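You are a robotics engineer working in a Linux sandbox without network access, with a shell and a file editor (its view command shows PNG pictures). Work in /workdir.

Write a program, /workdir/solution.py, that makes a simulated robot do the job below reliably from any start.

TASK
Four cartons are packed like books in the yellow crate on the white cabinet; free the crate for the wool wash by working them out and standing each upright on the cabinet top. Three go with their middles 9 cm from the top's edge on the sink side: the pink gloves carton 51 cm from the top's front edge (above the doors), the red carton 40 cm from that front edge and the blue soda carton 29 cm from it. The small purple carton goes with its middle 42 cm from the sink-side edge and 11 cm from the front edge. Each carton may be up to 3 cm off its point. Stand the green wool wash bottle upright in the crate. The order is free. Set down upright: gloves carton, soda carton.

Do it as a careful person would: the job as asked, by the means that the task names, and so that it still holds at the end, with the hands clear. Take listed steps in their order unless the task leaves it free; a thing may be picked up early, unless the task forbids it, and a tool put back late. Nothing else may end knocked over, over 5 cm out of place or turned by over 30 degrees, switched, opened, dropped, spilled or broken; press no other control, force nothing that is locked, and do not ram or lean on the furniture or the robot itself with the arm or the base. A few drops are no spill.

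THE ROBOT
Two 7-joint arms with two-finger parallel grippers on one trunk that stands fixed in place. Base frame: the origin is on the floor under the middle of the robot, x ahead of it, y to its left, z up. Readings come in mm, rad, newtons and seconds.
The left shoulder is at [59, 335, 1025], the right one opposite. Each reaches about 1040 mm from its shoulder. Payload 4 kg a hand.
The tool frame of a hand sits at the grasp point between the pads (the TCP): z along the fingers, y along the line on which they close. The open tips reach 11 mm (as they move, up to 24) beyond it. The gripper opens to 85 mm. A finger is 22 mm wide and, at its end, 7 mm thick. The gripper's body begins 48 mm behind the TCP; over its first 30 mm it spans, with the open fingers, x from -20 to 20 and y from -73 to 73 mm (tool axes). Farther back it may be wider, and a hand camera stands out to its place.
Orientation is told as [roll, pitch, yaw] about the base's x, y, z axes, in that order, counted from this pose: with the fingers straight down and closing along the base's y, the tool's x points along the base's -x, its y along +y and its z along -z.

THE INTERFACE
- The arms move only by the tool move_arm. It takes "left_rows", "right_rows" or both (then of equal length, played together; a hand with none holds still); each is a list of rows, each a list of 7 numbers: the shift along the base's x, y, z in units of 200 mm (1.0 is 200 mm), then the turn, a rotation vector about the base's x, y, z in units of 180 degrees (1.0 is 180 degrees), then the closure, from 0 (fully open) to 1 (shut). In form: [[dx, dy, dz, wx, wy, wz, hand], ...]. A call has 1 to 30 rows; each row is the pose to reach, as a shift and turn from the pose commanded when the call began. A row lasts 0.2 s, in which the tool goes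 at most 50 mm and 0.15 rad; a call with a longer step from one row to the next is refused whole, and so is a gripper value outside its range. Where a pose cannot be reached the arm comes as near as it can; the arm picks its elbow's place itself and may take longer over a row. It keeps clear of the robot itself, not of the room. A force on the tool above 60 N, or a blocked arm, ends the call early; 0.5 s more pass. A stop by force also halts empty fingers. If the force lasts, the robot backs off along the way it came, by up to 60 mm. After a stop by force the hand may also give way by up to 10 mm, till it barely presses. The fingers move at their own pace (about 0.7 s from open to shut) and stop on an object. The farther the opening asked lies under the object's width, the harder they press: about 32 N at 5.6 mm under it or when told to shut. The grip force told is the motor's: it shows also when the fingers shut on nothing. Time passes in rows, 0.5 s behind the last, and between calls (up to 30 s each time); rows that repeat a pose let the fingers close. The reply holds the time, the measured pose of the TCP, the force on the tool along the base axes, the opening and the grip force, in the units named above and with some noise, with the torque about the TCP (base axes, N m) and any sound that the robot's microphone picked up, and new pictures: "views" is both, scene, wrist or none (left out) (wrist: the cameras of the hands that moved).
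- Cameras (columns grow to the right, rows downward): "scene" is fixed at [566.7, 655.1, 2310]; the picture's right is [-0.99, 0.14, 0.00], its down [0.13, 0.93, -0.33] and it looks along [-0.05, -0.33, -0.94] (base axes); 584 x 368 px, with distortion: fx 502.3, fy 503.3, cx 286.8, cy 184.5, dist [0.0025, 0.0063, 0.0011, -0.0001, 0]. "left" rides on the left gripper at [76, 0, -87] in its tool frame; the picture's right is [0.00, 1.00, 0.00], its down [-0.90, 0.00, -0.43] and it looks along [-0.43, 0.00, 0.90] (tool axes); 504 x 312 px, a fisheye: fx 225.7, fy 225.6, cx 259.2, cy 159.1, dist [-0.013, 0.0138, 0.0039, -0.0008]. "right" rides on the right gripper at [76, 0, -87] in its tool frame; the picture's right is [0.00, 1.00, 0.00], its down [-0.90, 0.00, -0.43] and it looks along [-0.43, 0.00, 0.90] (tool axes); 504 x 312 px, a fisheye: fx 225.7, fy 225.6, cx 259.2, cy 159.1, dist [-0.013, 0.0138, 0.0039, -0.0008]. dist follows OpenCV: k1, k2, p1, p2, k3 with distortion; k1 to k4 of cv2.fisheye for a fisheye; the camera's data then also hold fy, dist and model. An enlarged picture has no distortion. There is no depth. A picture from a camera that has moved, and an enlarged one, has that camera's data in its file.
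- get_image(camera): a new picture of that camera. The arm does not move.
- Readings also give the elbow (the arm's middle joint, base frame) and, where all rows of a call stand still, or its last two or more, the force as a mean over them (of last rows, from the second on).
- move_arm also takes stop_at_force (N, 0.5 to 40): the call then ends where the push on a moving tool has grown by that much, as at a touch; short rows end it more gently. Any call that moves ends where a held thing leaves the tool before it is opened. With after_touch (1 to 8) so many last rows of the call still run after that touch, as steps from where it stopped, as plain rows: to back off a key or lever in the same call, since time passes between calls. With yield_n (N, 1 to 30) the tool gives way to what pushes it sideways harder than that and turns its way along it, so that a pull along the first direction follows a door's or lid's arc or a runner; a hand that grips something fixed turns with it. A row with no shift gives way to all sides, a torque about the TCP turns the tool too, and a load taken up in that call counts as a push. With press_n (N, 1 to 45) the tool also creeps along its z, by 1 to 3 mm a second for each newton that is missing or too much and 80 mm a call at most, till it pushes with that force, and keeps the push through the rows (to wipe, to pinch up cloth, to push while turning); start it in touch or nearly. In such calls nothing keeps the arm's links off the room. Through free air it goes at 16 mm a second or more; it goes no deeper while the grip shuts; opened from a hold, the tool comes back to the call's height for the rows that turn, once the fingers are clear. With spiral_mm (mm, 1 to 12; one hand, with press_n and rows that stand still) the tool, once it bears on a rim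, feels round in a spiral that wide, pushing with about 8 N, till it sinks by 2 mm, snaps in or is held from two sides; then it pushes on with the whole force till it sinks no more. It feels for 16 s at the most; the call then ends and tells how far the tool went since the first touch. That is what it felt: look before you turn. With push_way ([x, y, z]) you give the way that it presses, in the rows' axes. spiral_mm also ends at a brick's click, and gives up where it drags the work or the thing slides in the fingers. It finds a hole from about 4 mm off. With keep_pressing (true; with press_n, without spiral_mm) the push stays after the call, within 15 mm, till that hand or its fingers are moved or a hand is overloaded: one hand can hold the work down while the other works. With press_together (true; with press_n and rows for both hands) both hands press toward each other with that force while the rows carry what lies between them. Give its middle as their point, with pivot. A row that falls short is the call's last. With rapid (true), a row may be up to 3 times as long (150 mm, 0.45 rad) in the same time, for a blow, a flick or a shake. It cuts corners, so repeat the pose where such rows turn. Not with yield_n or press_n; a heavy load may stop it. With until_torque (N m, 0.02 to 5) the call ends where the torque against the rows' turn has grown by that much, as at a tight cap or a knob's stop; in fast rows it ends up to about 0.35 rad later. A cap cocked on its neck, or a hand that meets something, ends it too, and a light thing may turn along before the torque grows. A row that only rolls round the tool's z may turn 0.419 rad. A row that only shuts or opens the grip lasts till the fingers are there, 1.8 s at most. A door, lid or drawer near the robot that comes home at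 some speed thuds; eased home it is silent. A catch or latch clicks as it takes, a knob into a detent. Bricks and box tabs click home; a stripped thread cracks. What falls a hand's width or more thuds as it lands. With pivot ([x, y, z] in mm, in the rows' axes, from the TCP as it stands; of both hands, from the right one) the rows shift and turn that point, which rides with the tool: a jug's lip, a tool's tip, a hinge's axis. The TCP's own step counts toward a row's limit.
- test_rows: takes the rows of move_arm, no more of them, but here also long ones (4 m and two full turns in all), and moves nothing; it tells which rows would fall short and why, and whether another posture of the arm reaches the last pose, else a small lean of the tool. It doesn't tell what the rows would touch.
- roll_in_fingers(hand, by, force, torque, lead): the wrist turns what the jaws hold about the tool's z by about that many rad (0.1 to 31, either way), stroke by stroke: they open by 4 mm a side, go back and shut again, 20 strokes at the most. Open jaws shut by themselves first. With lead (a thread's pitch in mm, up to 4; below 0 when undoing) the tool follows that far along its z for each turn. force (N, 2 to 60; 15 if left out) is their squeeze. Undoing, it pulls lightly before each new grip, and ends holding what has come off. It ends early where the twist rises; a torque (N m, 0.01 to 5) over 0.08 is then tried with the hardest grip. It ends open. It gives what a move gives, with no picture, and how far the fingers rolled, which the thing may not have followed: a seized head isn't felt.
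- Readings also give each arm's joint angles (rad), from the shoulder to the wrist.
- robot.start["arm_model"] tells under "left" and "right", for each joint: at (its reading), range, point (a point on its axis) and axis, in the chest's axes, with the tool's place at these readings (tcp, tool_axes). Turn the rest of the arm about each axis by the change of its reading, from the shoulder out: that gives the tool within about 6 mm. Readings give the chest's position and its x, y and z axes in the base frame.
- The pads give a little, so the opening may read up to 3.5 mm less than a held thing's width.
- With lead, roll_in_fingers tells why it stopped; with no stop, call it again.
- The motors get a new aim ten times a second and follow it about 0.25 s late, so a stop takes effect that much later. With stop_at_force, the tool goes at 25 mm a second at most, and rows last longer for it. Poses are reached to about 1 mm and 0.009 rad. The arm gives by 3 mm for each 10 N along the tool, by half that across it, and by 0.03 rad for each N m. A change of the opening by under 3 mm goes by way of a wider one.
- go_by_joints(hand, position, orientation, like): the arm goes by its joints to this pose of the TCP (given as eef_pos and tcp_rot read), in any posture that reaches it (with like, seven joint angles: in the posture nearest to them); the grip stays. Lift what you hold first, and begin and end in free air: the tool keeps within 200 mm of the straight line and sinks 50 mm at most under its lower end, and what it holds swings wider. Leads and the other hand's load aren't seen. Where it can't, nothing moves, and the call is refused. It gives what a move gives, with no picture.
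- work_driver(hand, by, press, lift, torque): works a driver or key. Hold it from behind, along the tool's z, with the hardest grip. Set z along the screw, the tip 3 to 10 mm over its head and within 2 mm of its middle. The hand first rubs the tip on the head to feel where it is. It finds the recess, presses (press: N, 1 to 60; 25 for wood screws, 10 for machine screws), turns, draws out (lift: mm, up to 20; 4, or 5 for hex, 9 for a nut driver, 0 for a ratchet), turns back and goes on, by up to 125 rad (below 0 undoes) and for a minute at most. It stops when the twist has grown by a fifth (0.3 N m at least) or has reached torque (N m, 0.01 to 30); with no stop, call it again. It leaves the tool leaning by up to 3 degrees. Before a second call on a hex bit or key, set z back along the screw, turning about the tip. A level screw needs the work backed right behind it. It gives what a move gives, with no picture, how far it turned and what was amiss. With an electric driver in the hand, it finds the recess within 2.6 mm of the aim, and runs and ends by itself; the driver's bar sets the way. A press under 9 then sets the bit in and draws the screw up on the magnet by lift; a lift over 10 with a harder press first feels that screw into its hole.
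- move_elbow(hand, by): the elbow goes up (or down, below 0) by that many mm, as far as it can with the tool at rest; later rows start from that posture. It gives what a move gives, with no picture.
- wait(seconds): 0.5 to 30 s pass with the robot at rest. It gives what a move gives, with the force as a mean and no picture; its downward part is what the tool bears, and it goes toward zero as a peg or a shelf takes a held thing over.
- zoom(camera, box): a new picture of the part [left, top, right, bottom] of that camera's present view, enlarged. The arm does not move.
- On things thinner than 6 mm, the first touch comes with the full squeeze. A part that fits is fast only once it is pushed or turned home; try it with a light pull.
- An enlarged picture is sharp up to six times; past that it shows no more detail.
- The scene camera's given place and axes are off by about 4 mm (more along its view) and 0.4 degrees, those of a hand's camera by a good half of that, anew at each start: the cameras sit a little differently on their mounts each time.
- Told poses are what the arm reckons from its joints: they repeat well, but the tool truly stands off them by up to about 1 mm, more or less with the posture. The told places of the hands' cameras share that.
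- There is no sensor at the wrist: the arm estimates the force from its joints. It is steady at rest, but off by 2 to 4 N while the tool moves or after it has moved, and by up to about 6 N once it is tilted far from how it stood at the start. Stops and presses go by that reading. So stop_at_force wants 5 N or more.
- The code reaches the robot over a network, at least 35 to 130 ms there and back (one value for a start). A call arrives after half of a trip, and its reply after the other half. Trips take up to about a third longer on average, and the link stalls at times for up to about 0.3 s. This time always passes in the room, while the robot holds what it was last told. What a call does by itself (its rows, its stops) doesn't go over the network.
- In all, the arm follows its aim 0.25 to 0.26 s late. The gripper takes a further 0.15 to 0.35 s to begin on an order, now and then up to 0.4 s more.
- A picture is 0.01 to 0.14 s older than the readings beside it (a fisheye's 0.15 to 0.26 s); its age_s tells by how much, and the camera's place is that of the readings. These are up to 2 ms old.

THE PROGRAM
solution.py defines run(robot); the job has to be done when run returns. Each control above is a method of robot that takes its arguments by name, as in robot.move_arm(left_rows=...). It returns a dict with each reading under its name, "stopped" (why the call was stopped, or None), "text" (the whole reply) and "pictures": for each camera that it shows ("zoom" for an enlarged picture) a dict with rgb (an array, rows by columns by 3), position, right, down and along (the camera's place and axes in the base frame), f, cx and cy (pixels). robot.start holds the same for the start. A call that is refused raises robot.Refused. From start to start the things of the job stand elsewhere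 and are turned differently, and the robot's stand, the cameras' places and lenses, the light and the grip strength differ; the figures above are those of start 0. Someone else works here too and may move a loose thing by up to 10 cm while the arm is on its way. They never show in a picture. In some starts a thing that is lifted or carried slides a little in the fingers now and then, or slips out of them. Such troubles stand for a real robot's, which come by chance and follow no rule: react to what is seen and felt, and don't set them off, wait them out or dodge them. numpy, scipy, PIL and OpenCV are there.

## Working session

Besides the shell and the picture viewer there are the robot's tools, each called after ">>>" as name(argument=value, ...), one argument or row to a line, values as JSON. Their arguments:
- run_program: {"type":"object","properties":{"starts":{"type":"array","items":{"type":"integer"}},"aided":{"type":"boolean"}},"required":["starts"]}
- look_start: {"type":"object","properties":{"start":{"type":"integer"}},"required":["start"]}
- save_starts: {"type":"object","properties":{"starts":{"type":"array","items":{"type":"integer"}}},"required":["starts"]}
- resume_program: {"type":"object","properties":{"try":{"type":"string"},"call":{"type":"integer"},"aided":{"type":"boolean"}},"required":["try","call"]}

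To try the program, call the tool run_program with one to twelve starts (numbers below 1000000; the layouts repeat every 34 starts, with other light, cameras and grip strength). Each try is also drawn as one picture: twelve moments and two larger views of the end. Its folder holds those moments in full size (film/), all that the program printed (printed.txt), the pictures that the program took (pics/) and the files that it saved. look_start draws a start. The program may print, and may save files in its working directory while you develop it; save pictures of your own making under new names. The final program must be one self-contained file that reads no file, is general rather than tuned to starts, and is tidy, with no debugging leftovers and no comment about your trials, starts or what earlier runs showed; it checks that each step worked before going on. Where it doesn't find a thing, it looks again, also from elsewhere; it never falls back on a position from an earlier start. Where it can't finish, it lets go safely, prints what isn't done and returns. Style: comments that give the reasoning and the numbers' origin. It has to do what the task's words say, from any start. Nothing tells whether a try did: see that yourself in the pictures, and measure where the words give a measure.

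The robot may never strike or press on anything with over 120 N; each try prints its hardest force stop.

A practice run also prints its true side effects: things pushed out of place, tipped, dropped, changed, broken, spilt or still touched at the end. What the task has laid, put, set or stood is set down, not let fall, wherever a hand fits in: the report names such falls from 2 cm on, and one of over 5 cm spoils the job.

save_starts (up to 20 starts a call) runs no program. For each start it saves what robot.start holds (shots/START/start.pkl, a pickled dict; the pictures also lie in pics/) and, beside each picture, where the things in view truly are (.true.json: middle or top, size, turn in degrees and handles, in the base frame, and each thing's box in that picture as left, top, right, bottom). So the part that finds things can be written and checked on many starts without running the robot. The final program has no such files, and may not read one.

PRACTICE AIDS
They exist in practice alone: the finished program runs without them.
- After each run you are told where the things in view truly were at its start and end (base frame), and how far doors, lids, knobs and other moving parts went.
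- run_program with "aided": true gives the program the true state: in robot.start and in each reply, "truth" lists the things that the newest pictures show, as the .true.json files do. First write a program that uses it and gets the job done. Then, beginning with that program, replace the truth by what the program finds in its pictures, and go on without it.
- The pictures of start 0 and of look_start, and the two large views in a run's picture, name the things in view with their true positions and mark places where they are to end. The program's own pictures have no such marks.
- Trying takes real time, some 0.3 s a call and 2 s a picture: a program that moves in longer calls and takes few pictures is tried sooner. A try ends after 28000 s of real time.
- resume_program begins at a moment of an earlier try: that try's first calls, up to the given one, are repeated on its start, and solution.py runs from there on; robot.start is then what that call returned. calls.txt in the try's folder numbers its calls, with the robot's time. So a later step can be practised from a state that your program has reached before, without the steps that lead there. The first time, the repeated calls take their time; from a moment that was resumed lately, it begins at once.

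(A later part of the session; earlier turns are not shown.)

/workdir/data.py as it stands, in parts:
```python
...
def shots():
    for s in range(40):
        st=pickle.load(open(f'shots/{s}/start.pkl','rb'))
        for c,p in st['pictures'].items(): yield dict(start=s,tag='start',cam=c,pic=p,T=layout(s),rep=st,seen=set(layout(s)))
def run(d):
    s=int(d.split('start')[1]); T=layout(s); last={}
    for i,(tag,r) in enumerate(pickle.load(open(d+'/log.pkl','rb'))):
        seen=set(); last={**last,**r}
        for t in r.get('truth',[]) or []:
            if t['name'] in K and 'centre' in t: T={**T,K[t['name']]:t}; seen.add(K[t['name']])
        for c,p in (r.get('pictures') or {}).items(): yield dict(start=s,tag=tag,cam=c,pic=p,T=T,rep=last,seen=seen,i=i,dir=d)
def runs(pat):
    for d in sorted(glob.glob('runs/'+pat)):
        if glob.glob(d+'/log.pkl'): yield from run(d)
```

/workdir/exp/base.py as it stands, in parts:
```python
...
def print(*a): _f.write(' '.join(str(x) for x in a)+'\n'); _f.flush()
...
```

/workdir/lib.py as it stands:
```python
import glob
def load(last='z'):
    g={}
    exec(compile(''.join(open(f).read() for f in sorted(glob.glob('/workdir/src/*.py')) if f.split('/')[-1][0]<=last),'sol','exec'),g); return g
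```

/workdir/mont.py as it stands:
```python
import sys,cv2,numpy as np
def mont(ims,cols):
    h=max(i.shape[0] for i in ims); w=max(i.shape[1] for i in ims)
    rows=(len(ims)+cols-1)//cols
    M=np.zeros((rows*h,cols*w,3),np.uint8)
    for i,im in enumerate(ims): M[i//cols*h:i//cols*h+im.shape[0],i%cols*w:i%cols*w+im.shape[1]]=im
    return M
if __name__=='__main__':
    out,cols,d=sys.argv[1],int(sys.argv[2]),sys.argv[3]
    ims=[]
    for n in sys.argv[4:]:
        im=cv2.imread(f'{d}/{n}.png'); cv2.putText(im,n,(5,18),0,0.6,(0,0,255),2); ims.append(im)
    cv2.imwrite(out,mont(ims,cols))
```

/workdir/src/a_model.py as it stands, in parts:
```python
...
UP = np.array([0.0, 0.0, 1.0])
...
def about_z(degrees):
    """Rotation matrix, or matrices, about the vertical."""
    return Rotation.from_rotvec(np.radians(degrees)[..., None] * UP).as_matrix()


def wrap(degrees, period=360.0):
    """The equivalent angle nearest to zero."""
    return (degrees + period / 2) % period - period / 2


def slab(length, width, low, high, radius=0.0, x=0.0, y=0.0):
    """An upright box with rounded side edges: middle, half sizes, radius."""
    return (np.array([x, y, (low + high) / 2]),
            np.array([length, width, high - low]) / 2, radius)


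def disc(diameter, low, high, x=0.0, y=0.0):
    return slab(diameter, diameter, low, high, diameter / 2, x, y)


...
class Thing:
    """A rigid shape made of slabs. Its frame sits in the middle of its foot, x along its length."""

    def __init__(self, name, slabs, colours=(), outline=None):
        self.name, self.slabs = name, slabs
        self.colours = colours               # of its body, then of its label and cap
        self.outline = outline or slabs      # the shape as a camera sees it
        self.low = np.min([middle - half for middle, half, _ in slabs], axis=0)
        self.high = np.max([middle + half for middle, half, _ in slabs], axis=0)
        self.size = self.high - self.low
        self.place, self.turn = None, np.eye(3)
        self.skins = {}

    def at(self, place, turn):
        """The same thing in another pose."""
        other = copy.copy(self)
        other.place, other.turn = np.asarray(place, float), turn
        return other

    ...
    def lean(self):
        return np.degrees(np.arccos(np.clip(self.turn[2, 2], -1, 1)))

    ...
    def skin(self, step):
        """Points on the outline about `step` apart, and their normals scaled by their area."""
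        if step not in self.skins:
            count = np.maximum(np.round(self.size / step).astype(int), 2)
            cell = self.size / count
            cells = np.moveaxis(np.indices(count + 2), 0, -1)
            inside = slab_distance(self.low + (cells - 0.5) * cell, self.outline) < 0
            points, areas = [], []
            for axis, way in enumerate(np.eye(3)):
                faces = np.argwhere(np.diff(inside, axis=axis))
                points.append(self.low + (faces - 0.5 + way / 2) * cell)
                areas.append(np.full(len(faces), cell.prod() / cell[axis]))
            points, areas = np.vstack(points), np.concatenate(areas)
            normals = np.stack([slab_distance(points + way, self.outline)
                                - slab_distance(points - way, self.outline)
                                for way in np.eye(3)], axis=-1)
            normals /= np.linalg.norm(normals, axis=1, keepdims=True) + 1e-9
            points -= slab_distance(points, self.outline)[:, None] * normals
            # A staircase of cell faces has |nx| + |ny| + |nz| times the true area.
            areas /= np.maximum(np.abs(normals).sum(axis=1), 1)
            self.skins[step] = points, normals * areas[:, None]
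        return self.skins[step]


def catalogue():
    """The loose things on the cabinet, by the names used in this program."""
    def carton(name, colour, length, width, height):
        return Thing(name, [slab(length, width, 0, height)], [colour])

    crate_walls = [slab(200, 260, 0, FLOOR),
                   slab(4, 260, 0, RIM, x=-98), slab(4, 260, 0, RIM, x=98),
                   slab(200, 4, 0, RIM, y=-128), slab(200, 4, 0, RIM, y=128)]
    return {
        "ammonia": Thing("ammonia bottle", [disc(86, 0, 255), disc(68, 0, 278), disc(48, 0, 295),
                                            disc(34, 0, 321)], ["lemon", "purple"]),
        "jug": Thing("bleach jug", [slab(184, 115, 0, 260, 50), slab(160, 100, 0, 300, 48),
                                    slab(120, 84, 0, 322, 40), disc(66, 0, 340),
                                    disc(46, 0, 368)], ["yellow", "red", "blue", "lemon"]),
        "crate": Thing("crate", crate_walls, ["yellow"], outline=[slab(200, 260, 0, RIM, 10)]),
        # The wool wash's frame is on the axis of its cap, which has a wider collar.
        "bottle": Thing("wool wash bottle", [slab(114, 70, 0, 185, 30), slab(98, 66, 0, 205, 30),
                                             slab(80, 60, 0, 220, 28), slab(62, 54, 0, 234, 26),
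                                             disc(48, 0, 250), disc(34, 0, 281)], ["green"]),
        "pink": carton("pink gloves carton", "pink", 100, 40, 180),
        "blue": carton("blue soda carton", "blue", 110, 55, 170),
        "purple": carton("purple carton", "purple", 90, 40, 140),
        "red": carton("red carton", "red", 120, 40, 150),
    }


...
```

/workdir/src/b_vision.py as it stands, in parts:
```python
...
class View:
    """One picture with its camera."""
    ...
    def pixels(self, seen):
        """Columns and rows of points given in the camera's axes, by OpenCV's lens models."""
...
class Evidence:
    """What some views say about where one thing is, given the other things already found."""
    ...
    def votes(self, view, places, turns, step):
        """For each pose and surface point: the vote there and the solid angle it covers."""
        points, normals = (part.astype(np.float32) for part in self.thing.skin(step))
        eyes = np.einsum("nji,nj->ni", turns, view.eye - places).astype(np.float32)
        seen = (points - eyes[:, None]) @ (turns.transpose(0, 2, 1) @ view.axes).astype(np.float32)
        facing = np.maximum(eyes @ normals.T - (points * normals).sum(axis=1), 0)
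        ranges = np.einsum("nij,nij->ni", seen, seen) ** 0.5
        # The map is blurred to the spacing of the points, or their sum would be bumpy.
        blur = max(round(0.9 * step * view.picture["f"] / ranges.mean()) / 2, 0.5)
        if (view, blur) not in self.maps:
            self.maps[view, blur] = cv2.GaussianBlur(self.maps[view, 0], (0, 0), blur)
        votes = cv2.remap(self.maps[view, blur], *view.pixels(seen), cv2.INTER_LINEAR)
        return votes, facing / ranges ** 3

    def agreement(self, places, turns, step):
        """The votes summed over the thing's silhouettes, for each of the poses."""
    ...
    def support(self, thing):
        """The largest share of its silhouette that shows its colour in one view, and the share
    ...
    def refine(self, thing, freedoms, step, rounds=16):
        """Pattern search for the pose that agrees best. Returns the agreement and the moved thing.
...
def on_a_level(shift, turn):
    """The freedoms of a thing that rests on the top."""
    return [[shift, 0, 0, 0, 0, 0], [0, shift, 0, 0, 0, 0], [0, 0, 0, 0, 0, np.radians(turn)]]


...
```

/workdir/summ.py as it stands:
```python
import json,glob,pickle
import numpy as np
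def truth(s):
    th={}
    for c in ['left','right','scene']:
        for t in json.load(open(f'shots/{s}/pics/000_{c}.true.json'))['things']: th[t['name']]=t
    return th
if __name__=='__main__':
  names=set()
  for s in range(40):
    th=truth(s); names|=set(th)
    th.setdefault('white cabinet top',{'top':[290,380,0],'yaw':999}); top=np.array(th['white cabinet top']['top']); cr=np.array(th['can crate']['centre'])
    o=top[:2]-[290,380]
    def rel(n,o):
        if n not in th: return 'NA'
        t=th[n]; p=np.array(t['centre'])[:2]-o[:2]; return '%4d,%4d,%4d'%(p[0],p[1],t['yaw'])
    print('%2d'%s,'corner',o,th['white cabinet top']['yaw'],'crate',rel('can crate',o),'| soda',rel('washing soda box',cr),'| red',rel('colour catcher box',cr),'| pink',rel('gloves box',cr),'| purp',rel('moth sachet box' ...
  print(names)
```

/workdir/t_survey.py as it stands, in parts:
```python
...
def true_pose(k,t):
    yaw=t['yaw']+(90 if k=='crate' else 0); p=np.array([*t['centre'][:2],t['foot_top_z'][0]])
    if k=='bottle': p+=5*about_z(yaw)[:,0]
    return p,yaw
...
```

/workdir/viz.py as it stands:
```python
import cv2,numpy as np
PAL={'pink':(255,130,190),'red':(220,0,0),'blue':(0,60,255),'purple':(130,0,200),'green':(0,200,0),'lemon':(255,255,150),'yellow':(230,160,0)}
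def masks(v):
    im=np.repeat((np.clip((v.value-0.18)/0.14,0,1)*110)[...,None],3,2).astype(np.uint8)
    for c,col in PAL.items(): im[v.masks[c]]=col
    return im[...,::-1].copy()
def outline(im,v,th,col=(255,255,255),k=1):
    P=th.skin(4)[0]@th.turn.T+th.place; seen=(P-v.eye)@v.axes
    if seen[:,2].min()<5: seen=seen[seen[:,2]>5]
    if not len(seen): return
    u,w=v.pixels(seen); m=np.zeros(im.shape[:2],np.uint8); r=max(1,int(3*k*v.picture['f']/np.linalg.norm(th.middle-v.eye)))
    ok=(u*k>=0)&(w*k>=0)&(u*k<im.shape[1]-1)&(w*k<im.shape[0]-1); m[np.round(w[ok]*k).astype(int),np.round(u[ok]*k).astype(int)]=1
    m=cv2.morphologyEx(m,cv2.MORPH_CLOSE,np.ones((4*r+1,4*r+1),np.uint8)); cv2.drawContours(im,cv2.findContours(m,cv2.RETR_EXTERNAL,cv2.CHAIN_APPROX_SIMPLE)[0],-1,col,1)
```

```bash
cd /workdir && python3 - <<'E'
import lib; globals().update(lib.load('b'))
from data import *; from viz import *; from mont import mont
from t_survey import true_pose
ims=[]; C=catalogue()
for r in ['008_start108','007_start112']:
    for x in run('runs/'+r):
        if x['tag']=='over' or (x['tag']=='down' and r[-3:]=='108') or (x['tag']=='side'):
            v=View(x['pic']); im=cv2.resize(x['pic']['rgb'][...,::-1],None,fx=2,fy=2)
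            for k in ['jug','bottle']:
                p,yaw=true_pose(k,x['T'][k]); th=C[k].at(p,about_z(yaw)); outline(im,v,th,(255,0,0),2)
            u,w=v.pixels((p*.4+true_pose('jug',x['T']['jug'])[0]*.6+[0,0,180]-v.eye)@v.axes); u=int(np.clip(2*u-220,0,560)); w=int(np.clip(2*w-220,0,180))
            ims.append(im[w:w+440,u:u+440])
cv2.imwrite('v/a.png',mont(ims[:8],4))
E
```

```text
(no output)
```

View /workdir/v/a.png

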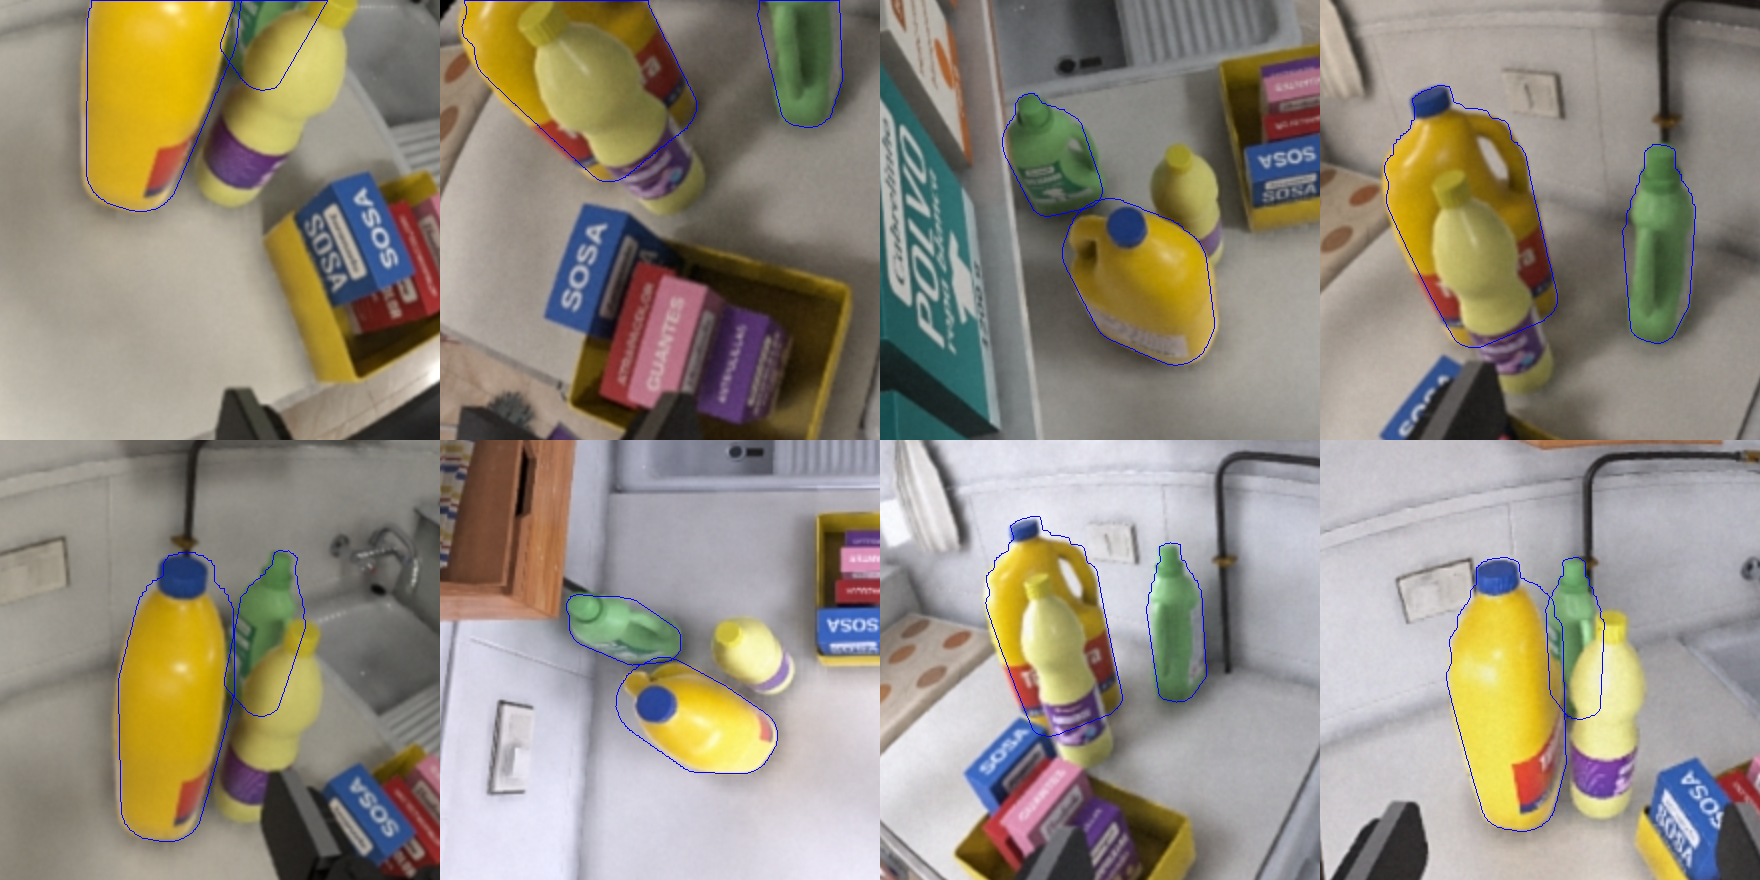

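```bash
cd /workdir && cat > an_fitshape.py <<'E'
import lib; globals().update(lib.load('b'))
from data import *
from t_survey import true_pose
import itertools
D=[d for d in itertools.chain(runs('00[78]*'),(x for x in runs('006*') if x['tag'] in('pre','away')),(x for x in shots() if x['cam']=='scene' and x['start']%2))]
C=catalogue()
for k,P in [('bottle',[[114,70,185,30,0],[98,66,205,30,0],[80,60,220,28,0],[62,54,234,26,0]]),('jug',[[184,115,260,50,0],[160,100,300,48,0],[120,84,322,40,0],[66,66,340,33,0]])]:
    ev=[]
    for d in D:
        t=d['T'][k]
        if k not in d['seen'] or t['tilt']>2 or t['foot_top_z'][0]>880 or (k=='jug' and 'runs/006' in d.get('dir','')): continue
        p,yaw=true_pose(k,t); v=View(d['pic']); th=C[k].at(p,about_z(yaw)); e=Evidence(th,[v]); m,den=e.support(th)
        if m>0.5 and den<0.25: 
            e.votes(v,th.place[None],th.turn[None],6); v.masks=v.hue=v.saturation=v.value=v.coloured=None; ev.append((e,v,th,np.linalg.norm(v.eye-p)**2))
    print(k,len(ev)); P=np.array(P,float); rest=C[k].slabs[4:]
    def sc(P):
        sl=[slab(l,w,0,h,min(r,w/2,l/2)) for l,w,h,r,x in P]+rest; T=Thing('t',sl,C[k].colours); s=0
        for e,v,th,w in ev:
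            e.thing=T; s+=w*e.agreement(th.place[None],th.turn[None],4)[0]
        return s/len(ev)
    best=sc(P); print(best)
    for st in (6,3):
      for rep in range(2):
        for i in range(4):
            for j in (0,1,3):
                for sg in (-1,1):
                    Q=P.copy(); Q[i,j]+=sg*st; s=sc(Q)
                    if s>best: best,P=s,Q; break
      print(best,P[:,:4].tolist(),flush=True)
E
timeout 550 python3 an_fitshape.py
```

```text
bottle 97
20112.900445410258
21077.239504289068 [[108.0, 76.0, 185.0, 30.0], [92.0, 60.0, 205.0, 30.0], [74.0, 48.0, 220.0, 22.0], [62.0, 54.0, 234.0, 26.0]]
21077.239504289068 [[108.0, 76.0, 185.0, 30.0], [92.0, 60.0, 205.0, 30.0], [74.0, 48.0, 220.0, 22.0], [62.0, 54.0, 234.0, 26.0]]
jug 15
34589.182402192586
37123.974390936775 [[178.0, 109.0, 260.0, 50.0], [148.0, 88.0, 300.0, 42.0], [108.0, 72.0, 322.0, 34.0], [60.0, 54.0, 340.0, 27.0]]
38338.20315550273 [[175.0, 106.0, 260.0, 44.0], [148.0, 82.0, 300.0, 45.0], [108.0, 66.0, 322.0, 37.0], [60.0, 54.0, 340.0, 27.0]]
```

```bash
cd /workdir && python3 - <<'E'
import lib; globals().update(lib.load('b'))
from data import *
from t_survey import true_pose
for d,k,bad in [('runs/008_start108','jug',(-275,35,61)),('runs/007_start109','red',(-36,-27,-82))]:
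    D=[x for x in run(d) if x['tag'] in('down','over') or (x['tag']=='start' and x['cam']!='scene')]; V=[View(x['pic']) for x in D]; C=catalogue(); T=D[0]['T']
    for n in C: p,y=true_pose(n,T[n]); C[n]=C[n].at(p,about_z(y))
    oth=[C[n] for n in list(C)[:list(C).index(k)]]; th=C[k]; E=Evidence(th,V,oth); b=th.at(th.place+[*bad[:2],0],about_z(th.yaw+bad[2]))
    for v,x in zip(V,D):
        print(k,x['tag'],x['cam'],[[round(float((lambda a:(a[0]*a[1]).sum())(E.votes(v,t.place[None],t.turn[None],st))),3) for st in (30,12,6)] for t in (th,b)])
E
```

```text
jug start right [[0.018, 0.02, 0.021], [-0.081, -0.083, -0.083]]
jug start left [[0.034, 0.044, 0.045], [-0.227, -0.322, 4.173]]
jug down left [[0.094, 0.085, 0.088], [-0.192, -0.153, -0.138]]
jug down right [[0.033, 0.041, 0.042], [-0.166, -0.155, -0.156]]
jug over scene [[0.007, 0.007, 0.006], [-0.017, -0.014, -0.014]]
jug over right [[0.05, 0.06, 0.063], [-0.162, -0.152, -0.152]]
jug over left [[0.075, 0.076, 0.08], [-0.119, -0.084, -0.081]]
red start right [[0.015, 0.019, 0.02], [0.016, 0.018, 0.018]]
red start left [[-0.005, 0.002, 0.004], [0.009, 0.012, 0.012]]
red down right [[0.002, 0.003, 0.003], [0.001, 0.003, 0.003]]
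red down left [[-0.001, 0.001, 0.002], [-0.001, 0.0, 0.0]]
red over scene [[-0.001, -0.001, -0.001], [-0.001, -0.001, -0.001]]
red over right [[-0.005, -0.006, -0.006], [-0.001, -0.001, -0.001]]
red over left [[-0.005, -0.003, -0.003], [-0.0, 0.001, 0.001]]
```

```bash
cd /workdir && python3 - <<'E'
s=open('src/a_model.py').read()
s=s.replace('''[slab(184, 115, 0, 260, 50), slab(160, 100, 0, 300, 48),
                                    slab(120, 84, 0, 322, 40), disc(66, 0, 340),''','''[slab(178, 108, 0, 260, 45), slab(148, 84, 0, 300, 42),
                                    slab(108, 68, 0, 322, 34), disc(58, 0, 340),''')
s=s.replace('''[slab(114, 70, 0, 185, 30), slab(98, 66, 0, 205, 30),
                                             slab(80, 60, 0, 220, 28), slab(62, 54, 0, 234, 26),''','''[slab(112, 72, 0, 185, 30), slab(92, 60, 0, 205, 30),
                                             slab(74, 52, 0, 220, 26), slab(60, 50, 0, 234, 25),''')
open('src/a_model.py','w').write(s)
s=open('src/b_vision.py').read()
s=s.replace("return votes, facing / ranges ** 3","return votes, facing / np.maximum(ranges, 70) ** 3     # nothing comes nearer to a lens")
open('src/b_vision.py','w').write(s)
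E
cat > t_close.py <<'E'
import lib,sys,time; globals().update(lib.load('b'))
from data import *
from t_survey import true_pose
from collections import defaultdict
rng=np.random.default_rng(0); C=catalogue(); res=defaultdict(list); cur=None; t0=time.time(); n=0
R0=np.diag([-1.,1,-1])
for x in runs('006*'):
    tag=x['tag']
    if ' above' in tag: cur=tag.split()[0]; tag='above'
    if tag=='pre': cur='bottle'
    if x['cam'] not in('left','right') or tag not in('above','near','pre','lift','carry','lower','away') or cur not in x['seen']: continue
    t=x['T'][cur]
    if t['tilt']>6: continue
    if tag in('lift','carry') and rng.random()<0.5: continue
    p,yaw=true_pose(cur,t); th=C[cur]; v=View(x['pic']); h=x['cam']
    if cur!='bottle': p[2]=t['centre'][2]-th.high[2]/2
    Rt=Rotation.from_euler('xyz',x['rep'][h+'_tcp_rot']).as_matrix()@R0; n+=1
    if tag in('lift','carry','lower'):
        if x['rep'][h+'_gripper_force']<3: continue
        E=Evidence(th,[v],unhidden=True); way=np.cross(Rt[:,1],UP)
        g=th.at(p+UP*rng.uniform(0,15)+way*rng.uniform(-5,5),about_z(yaw))
        fr=[[0,0,5,0,0,0],[*way*5,0,0,0],[0,0,0,*Rt[:,1]*0.05]]
        if cur=='bottle': fr=fr[:2]
        sc,f=E.refine(g,fr,3,22); topc=lambda a:a.place+a.turn[:,2]*a.high[2]
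        e=topc(f)-topc(th.at(p,about_z(yaw))); r=[e@way,e[2],f.lean]; tag='hand'
    else:
        E=Evidence(th,[v],unhidden=cur!='bottle')
        g=th.at(p+[*rng.uniform(-12,12,2),0],about_z(yaw+rng.uniform(-10,10)))
        sc,f=E.refine(g,on_a_level(6,6),4,20); e=(f.place-p)@about_z(np.degrees(np.arctan2(-Rt[0,1],Rt[1,1]))); r=[e[0],e[1],wrap(f.yaw-yaw,180)]
    res[cur,tag].append([*r,*E.support(f),x['start'],x['i']])
np.set_printoptions(precision=1,suppress=True,linewidth=200)
for k,v in sorted(res.items()):
    v=np.array(v); w=v[np.argmax(np.abs(v[:,:2]).max(1))]
    print(k,len(v),'mean',v[:,:3].mean(0),'sd',v[:,:3].std(0),'max',np.abs(v[:,:3]).max(0),'sup>%.2f den<%.2f'%(v[:,3].min(),v[:,4].max()),'worst',w[5:].astype(int))
print((time.time()-t0)/n)
E
python3 t_close.py
```

```text
('blue', 'above') 15 mean [ 2.8 -1.   0. ] sd [1.9 1.9 0.2] max [5.2 3.9 0.6] sup>0.95 den<0.02 worst [43 21]
('blue', 'away') 14 mean [ 0.8 -1.2  0.2] sd [1.4 2.  0.4] max [4.  4.3 0.9] sup>0.90 den<0.00 worst [63 46]
('blue', 'hand') 55 mean [ 0.  -1.2  2.6] sd [1.2 3.8 1. ] max [ 3.1 12.6  5.2] sup>0.82 den<0.05 worst [58 27]
('blue', 'near') 15 mean [ 0.7 -0.5 -0.1] sd [1.6 1.7 0.3] max [3.3 4.1 0.7] sup>0.91 den<0.02 worst [70 33]
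('bottle', 'away') 8 mean [ 3.  -1.6  3.7] sd [2.  2.2 7. ] max [ 7.4  4.6 13.3] sup>0.83 den<0.00 worst [ 63 105]
('bottle', 'hand') 33 mean [2.2 1.6 0. ] sd [4.3 4.8 0. ] max [11.6 11.4  0. ] sup>0.62 den<0.07 worst [43 70]
('bottle', 'pre') 18 mean [-2.3 -1.6  6.3] sd [ 3.8  2.9 12.8] max [10.9  7.8 22.4] sup>0.78 den<0.14 worst [43 65]
('pink', 'above') 12 mean [-1.4 -2.9  0.2] sd [1.4 3.  0.4] max [4.5 7.7 1. ] sup>0.94 den<0.00 worst [63  6]
('pink', 'away') 12 mean [-0.5 -0.8  0.3] sd [1.4 1.9 0.7] max [3.3 3.5 2. ] sup>0.96 den<0.00 worst [58 20]
('pink', 'hand') 50 mean [2.  5.  1.9] sd [3.3 5.5 1.4] max [10.1 15.9  6. ] sup>0.64 den<0.06 worst [58 16]
('pink', 'near') 12 mean [ 0.2 -0.9  0.2] sd [1.4 1.7 0.5] max [2.7 3.1 1.2] sup>0.95 den<0.05 worst [70 18]
('purple', 'above') 9 mean [ 0.8  0.2 -0.6] sd [1.3 2.1 0.4] max [2.7 5.  1.2] sup>0.83 den<0.08 worst [35 50]
('purple', 'away') 9 mean [ 1.  -1.3 -0.3] sd [1.4 1.5 0.5] max [2.6 3.2 1.1] sup>0.92 den<0.01 worst [93 74]
('purple', 'hand') 34 mean [ 0.   8.7 18.5] sd [1.9 2.9 1. ] max [ 3.6 15.9 20.6] sup>0.63 den<0.05 worst [59 66]
('purple', 'near') 9 mean [ 9.7 -0.3 -0.3] sd [2.3 1.1 0.5] max [12.9  2.   1.3] sup>0.68 den<0.17 worst [43 51]
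('red', 'above') 12 mean [-0.8 -0.7 -0.6] sd [1.8 2.1 0.5] max [4.1 3.2 1.6] sup>0.95 den<0.00 worst [59 47]
('red', 'away') 10 mean [ 0.2 -1.3  0.2] sd [1.1 1.9 0.3] max [2.  4.3 0.8] sup>0.95 den<0.00 worst [63 62]
('red', 'hand') 54 mean [0.2 0.8 2.4] sd [2.8 5.2 2. ] max [ 6.2 13.3  7.8] sup>0.66 den<0.07 worst [58 43]
('red', 'near') 12 mean [ 0.4 -0.7 -0. ] sd [1.4 1.7 0.4] max [2.4 2.9 0.8] sup>0.90 den<0.03 worst [63 64]
0.09191611064738364
```

```bash
cd /workdir && python3 - <<'E'
import lib; globals().update(lib.load('b'))
from data import *; from viz import *; from mont import mont
from t_survey import true_pose
C=catalogue(); ims=[]; R0=np.diag([-1.,1,-1])
for s,i,k in [(59,66,'purple'),(43,51,'purple'),(58,16,'pink'),(58,27,'blue'),(58,43,'red'),(43,70,'bottle')]:
    x=[x for x in run(f'runs/006_start{s}') if x['i']==i][0]; v=View(x['pic']); h=x['cam']; t=x['T'][k]
    p,yaw=true_pose(k,t); th=C[k].at(p,about_z(yaw)); Rt=Rotation.from_euler('xyz',x['rep'][h+'_tcp_rot']).as_matrix()@R0; way=np.cross(Rt[:,1],UP)
    E=Evidence(th,[v],unhidden=True); fr=[[0,0,5,0,0,0],[*way*5,0,0,0],[0,0,0,*Rt[:,1]*0.05]]
    f=E.refine(th,fr if x['tag']!='near' else on_a_level(6,6),3,22)[1]; print(s,x['tag'],t['tilt'],x['pic']['age_s'],(f.place-p).round(),f.lean.round())
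    im=x['pic']['rgb'][...,::-1].copy(); outline(im,v,th,(0,255,0)); outline(im,v,f,(0,255,255)); ims+=[im[:,110:400],np.repeat(((E.maps[v,0]+1)*127).astype(np.uint8)[...,None],3,2)[:,110:400]]
cv2.imwrite('v/a.png',mont(ims,6))
E
```

```text
59 lift 0 0.204 [-40.  -0.  22.] 17.0
43 near 0 0.211 [-13.   0.   0.] 0.0
58 carry 0 0.196 [-14.   0.   7.] 4.0
58 lift 0 0.182 [-11.  -0.   2.] 4.0
58 carry 0 0.196 [-0. -0. 12.] 2.0
43 lift 0 0.239 [64. 28. 25.] 19.0
```

View /workdir/v/a.png

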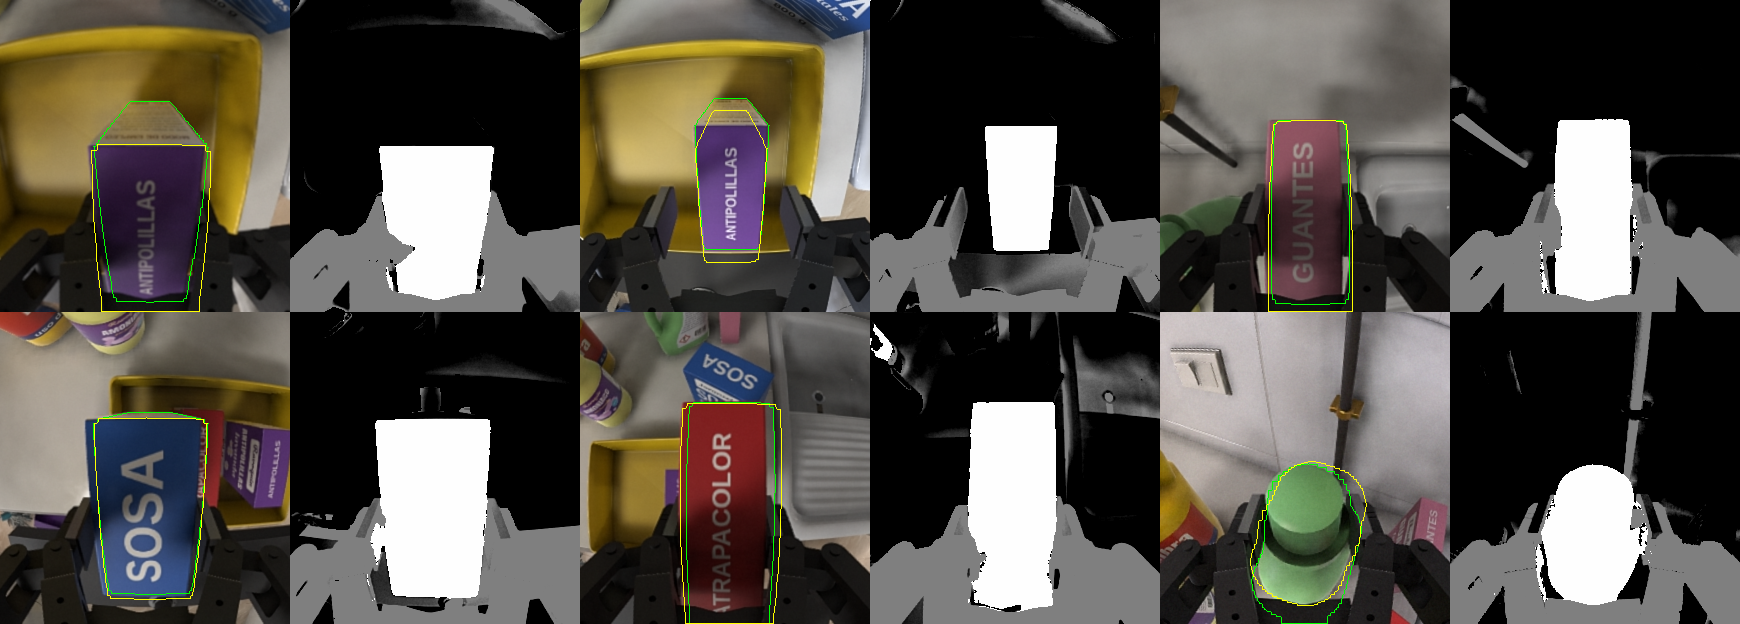

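```bash
cd /workdir && python3 - <<'E'
s=open('src/a_model.py').read()
s=s.replace('''    def __init__(self, name, slabs, colours=(), outline=None):''','''    def __init__(self, name, slabs, colours=(), outline=None, white_end=False):''')
s=s.replace('''        self.low = np.min(''','''        self.white_end = white_end           # the end toward +x is a white panel of text
        self.low = np.min(''')
s=s.replace('''            self.skins[step] = points, normals * areas[:, None]''','''            keep = normals[:, 0] < (0.9 if self.white_end else 2)
            self.skins[step] = points[keep], (normals * areas[:, None])[keep]''')
s=s.replace("[slab(length, width, 0, height)], [colour])","[slab(length, width, 0, height)], [colour], white_end=True)")
open('src/a_model.py','w').write(s)
E
cat > t_hand.py <<'E'
import lib,sys,time; globals().update(lib.load('b'))
from data import *
from t_survey import true_pose
from collections import defaultdict
C=catalogue(); res=defaultdict(list); cur=None; R0=np.diag([-1.,1,-1]); ref=None
for x in runs('006*'):
    tag=x['tag']
    if ' above' in tag: cur=tag.split()[0]
    if tag=='pre': cur='bottle'
    if x['cam'] not in('left','right') or tag not in('shut','lift','carry','lower') or cur not in x['seen']: continue
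    t=x['T'][cur]; h=x['cam']
    if x['rep'][h+'_gripper_force']<3 or t['tilt']>25: continue
    p,yaw=true_pose(cur,t); th=C[cur]; v=View(x['pic'])
    Rt=Rotation.from_euler('xyz',x['rep'][h+'_tcp_rot']).as_matrix()@R0; P=np.array(x['rep'][h+'_eef_pos']); way=np.cross(Rt[:,1],UP)
    if cur!='bottle': p[2]=t['centre'][2]-th.high[2]/2
    E=Evidence(th,[v],unhidden=True); topc=lambda a:a.place+a.turn[:,2]*a.high[2]
    fr=[[0,0,4,0,0,0],[*way*4,0,0,0],[*Rt[:,1]*1.5,0,0,0],[*(-way*0.04*th.high[2]/2*np.sign(np.cross(Rt[:,1],UP)@way)),*Rt[:,1]*0.04]]
    if cur=='bottle': fr=fr[:3]
    tt=topc(th.at(p,about_z(yaw)))
    if tag=='shut':
        f=E.refine(th.at(p,about_z(yaw)),fr,3,26)[1]; ref=((f.place-P)@Rt,Rt.T@f.turn,tt-P); res[cur,'ref'].append([(topc(f)-tt)@way,(topc(f)-tt)[2],f.lean,0,0,0,x['start'],x['i']]); continue
    g=th.at(P+Rt@ref[0],Rt@ref[1]); f=E.refine(g,fr,3,26)[1]; d=topc(f)-topc(g); tz=(tt-P-ref[2])[2]
    ang=np.degrees(Rotation.from_matrix(f.turn@g.turn.T).magnitude())
    res[cur,'diff'].append([d@way,d[2]-tz,ang-t['tilt'],tz,*E.support(f),x['start'],x['i']])
    if abs(tz)>8 or abs(d[2]-tz)>5: print(x['start'],x['i'],cur,'true dz',tz.round(),'tilt',t['tilt'],'seen',d[2].round(),ang.round())
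np.set_printoptions(precision=1,suppress=True,linewidth=200)
for k,v in sorted(res.items()):
    v=np.array(v); print(k,len(v),'mean',v[:,:3].mean(0),'sd',v[:,:3].std(0),'max',np.abs(v[:,:3]).max(0),'sup>%.2f den<%.2f'%(v[:,4].min(),v[:,5].max()))
E
python3 t_hand.py; python3 t_close.py | grep -v hand | cut -c1-120 | grep -E "purple|blue"; python3 - <<'E'
import cv2
from mont import mont
cv2.imwrite('v/a.png',mont([cv2.imread(f)[:312] for f in ['shots/6/pics/000_scene.png','runs/008_start134/pics/000_right.png','runs/006_start35/film/'+sorted(__import__('os').listdir('runs/006_start35/film'))[-1]]],3))
E
```

```text
36 84 bottle true dz -1.0 tilt 1 seen -7.0 0.0
36 85 bottle true dz -1.0 tilt 1 seen -7.0 0.0
43 71 bottle true dz -1.0 tilt 0 seen 6.0 0.0
43 72 bottle true dz -1.0 tilt 0 seen 5.0 0.0
43 74 bottle true dz -2.0 tilt 1 seen 4.0 0.0
47 14 pink true dz 2.0 tilt 19 seen -10.0 7.0
47 15 pink true dz 2.0 tilt 18 seen -6.0 7.0
47 16 pink true dz 2.0 tilt 18 seen -8.0 6.0
47 17 pink true dz 2.0 tilt 18 seen -7.0 5.0
47 39 red true dz -15.0 tilt 0 seen -14.0 1.0
47 40 red true dz -15.0 tilt 0 seen -15.0 0.0
47 41 red true dz -15.0 tilt 0 seen -15.0 1.0
47 42 red true dz -15.0 tilt 0 seen -16.0 1.0
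47 43 red true dz -15.0 tilt 0 seen -15.0 1.0
47 44 red true dz -15.0 tilt 1 seen -15.0 3.0
62 15 pink true dz 4.0 tilt 13 seen -3.0 3.0
62 16 pink true dz 3.0 tilt 14 seen -7.0 1.0
63 99 bottle true dz -0.0 tilt 0 seen 5.0 0.0
63 101 bottle true dz -1.0 tilt 0 seen 4.0 0.0
70 41 blue true dz -12.0 tilt 0 seen -13.0 0.0
70 42 blue true dz -12.0 tilt 0 seen -12.0 1.0
70 55 red true dz -10.0 tilt 2 seen -11.0 0.0
70 56 red true dz -9.0 tilt 2 seen -11.0 1.0
70 80 bottle true dz -1.0 tilt 0 seen 4.0 0.0
70 82 bottle true dz -0.0 tilt 0 seen 5.0 0.0
93 82 bottle true dz -1.0 tilt 1 seen 5.0 0.0
93 85 bottle true dz -2.0 tilt 1 seen 5.0 0.0
96 14 pink true dz 4.0 tilt 16 seen -3.0 12.0
96 15 pink true dz 3.0 tilt 16 seen -6.0 2.0
96 16 pink true dz 4.0 tilt 16 seen -1.0 10.0
96 26 blue true dz -16.0 tilt 1 seen -17.0 1.0
96 27 blue true dz -16.0 tilt 1 seen -17.0 1.0
96 28 blue true dz -16.0 tilt 1 seen -18.0 2.0
96 29 blue true dz -16.0 tilt 2 seen -17.0 2.0
('blue', 'diff') 83 mean [ 0.1 -0.6  0.6] sd [0.5 0.6 0.5] max [1.8 2.3 1.8] sup>0.98 den<0.00
('blue', 'ref') 15 mean [-0.   0.6  0.5] sd [1.1 2.3 0.3] max [2.  3.5 1.1] sup>0.00 den<0.00
('bottle', 'diff') 49 mean [ 1.   1.9 -0.5] sd [2.4 2.9 0.6] max [7.8 6.8 2. ] sup>0.63 den<0.10
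('bottle', 'ref') 9 mean [ 1.4 -0.1  0. ] sd [2.1 2.4 0. ] max [5.  5.6 0. ] sup>0.00 den<0.00
('pink', 'diff') 96 mean [-0.6 -2.   0.6] sd [0.9 2.4 4.2] max [ 2.8 12.  14.1] sup>0.61 den<0.02
('pink', 'ref') 12 mean [1.  0.6 1.2] sd [1.2 2.1 0.8] max [3.5 4.  3. ] sup>0.00 den<0.00
('purple', 'diff') 63 mean [-0.1  0.4  0.9] sd [0.3 0.8 1.1] max [0.9 2.2 4.2] sup>0.79 den<0.00
('purple', 'ref') 9 mean [ 1.  -1.7  0.7] sd [1.7 2.3 0.6] max [3.6 5.9 1.7] sup>0.00 den<0.00
('red', 'diff') 83 mean [ 0.1 -0.7  0.8] sd [0.6 1.1 1.1] max [1.9 4.8 4.8] sup>0.77 den<0.03
('red', 'ref') 12 mean [-0.1 -1.2  1.1] sd [1.3 2.3 0.6] max [1.9 5.3 2.4] sup>0.00 den<0.00
('blue', 'above') 15 mean [ 1.7 -1.1  0.1] sd [1.5 1.8 0.2] max [4.4 3.9 0.5] sup>0.97 den<0.00 worst [47 21]
('blue', 'away') 14 mean [ 0.8 -1.2  0.2] sd [1.4 2.  0.4] max [4.  4.3 0.9] sup>0.90 den<0.00 worst [63 46]
('blue', 'near') 15 mean [-0.1 -0.4 -0. ] sd [1.2 1.5 0.2] max [2.8 2.9 0.4] sup>0.92 den<0.00 worst [70 33]
('purple', 'above') 9 mean [ 0.   0.2 -0.5] sd [1.6 2.  0.5] max [2.9 5.  1. ] sup>0.90 den<0.00 worst [35 50]
('purple', 'away') 9 mean [ 0.9 -1.3 -0.3] sd [1.4 1.4 0.5] max [2.8 3.3 0.8] sup>0.92 den<0.00 worst [58 63]
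('purple', 'near') 9 mean [ 0.2 -0.3 -0.3] sd [1.4 1.1 0.6] max [2.6 2.  1.8] sup>0.79 den<0.04 worst [63 79]
```

```bash
cd /workdir
grep -rh -i "short\|reach" runs/00[1-5]*/printed.txt | cut -c1-420 | sort | uniq | head -8; grep -n test_rows exp/*.py | cut -c1-250; python3 - <<'E'
import pickle,glob,numpy as np
from scipy.spatial.transform import Rotation as Rot
R0=np.diag([-1.,1,-1]); out=[]
for f in glob.glob('/workdir/runs/006*/log.pkl')[:8]:
    for tag,r in pickle.load(open(f,'rb')):
        for h,sy in(('right',-335),('left',335)):
            if h+'_elbow' not in r or h not in r.get('pictures',{}): continue
            R=Rot.from_euler('xyz',r[h+'_tcp_rot']).as_matrix()@R0; W=np.array(r[h+'_eef_pos'])-309*R[:,2]; S=np.array([59,sy,1025.]); d=np.linalg.norm(W-S); a=(W-S)/d
            al=(d*d+421**2-314**2)/(2*d); rad=np.sqrt(max(421**2-al*al,0)); up=np.array([0,0,1.])-a*a[2]; up/=np.linalg.norm(up); side=np.cross(up,a); e=np.array(r[h+'_elbow'])-S
            out.append([d,rad,np.degrees(np.arctan2(e@side,e@up))*np.sign(sy),e@a-al,np.hypot(e@side,e@up)-rad,r[h+'_joint angles'][5],r[h+'_joint angles'][3]])
o=np.array(out); np.set_printoptions(precision=1,suppress=True); print(np.percentile(o,[0,5,50,95,100],axis=0))
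E
```

```text
0.7526373863220215 {'stopped': None, 'text': 'right hand would fall short: row 2, 3 (row 2: joint 4 at its end (1 is at the shoulder); short by 110.0 mm and 0.0 rad; no clear posture reaches the last pose from here)', 'right hand would fall short': 'row 2, 3 (row 2: joint 4 at its end (1 is at the shoulder); short by 110.0 mm and 0.0 rad; no clear posture reaches the last pose from here)', 'truth': [{'name': 'gloves 
exp/e1.py:18:    t=time.time(); r=robot.test_rows(right_rows=[[1,0,0,0,0,0,0],[2,0,0,0,0,0,0],[3,0,0,0,0,0,0]]); print(time.time()-t,r)
[[341.9   0.  -23.8  -3.2  -0.7   0.1   0. ]
 [402.6  98.1  -7.1  -1.6  -0.    0.3   0.6]
 [607.8 203.4   3.9   0.2   1.2   1.2   1.2]
 [707.7 296.   26.1   1.2   3.6   1.9   2. ]
 [736.1 309.   43.1   1.6  10.1   2.    2.2]]
```

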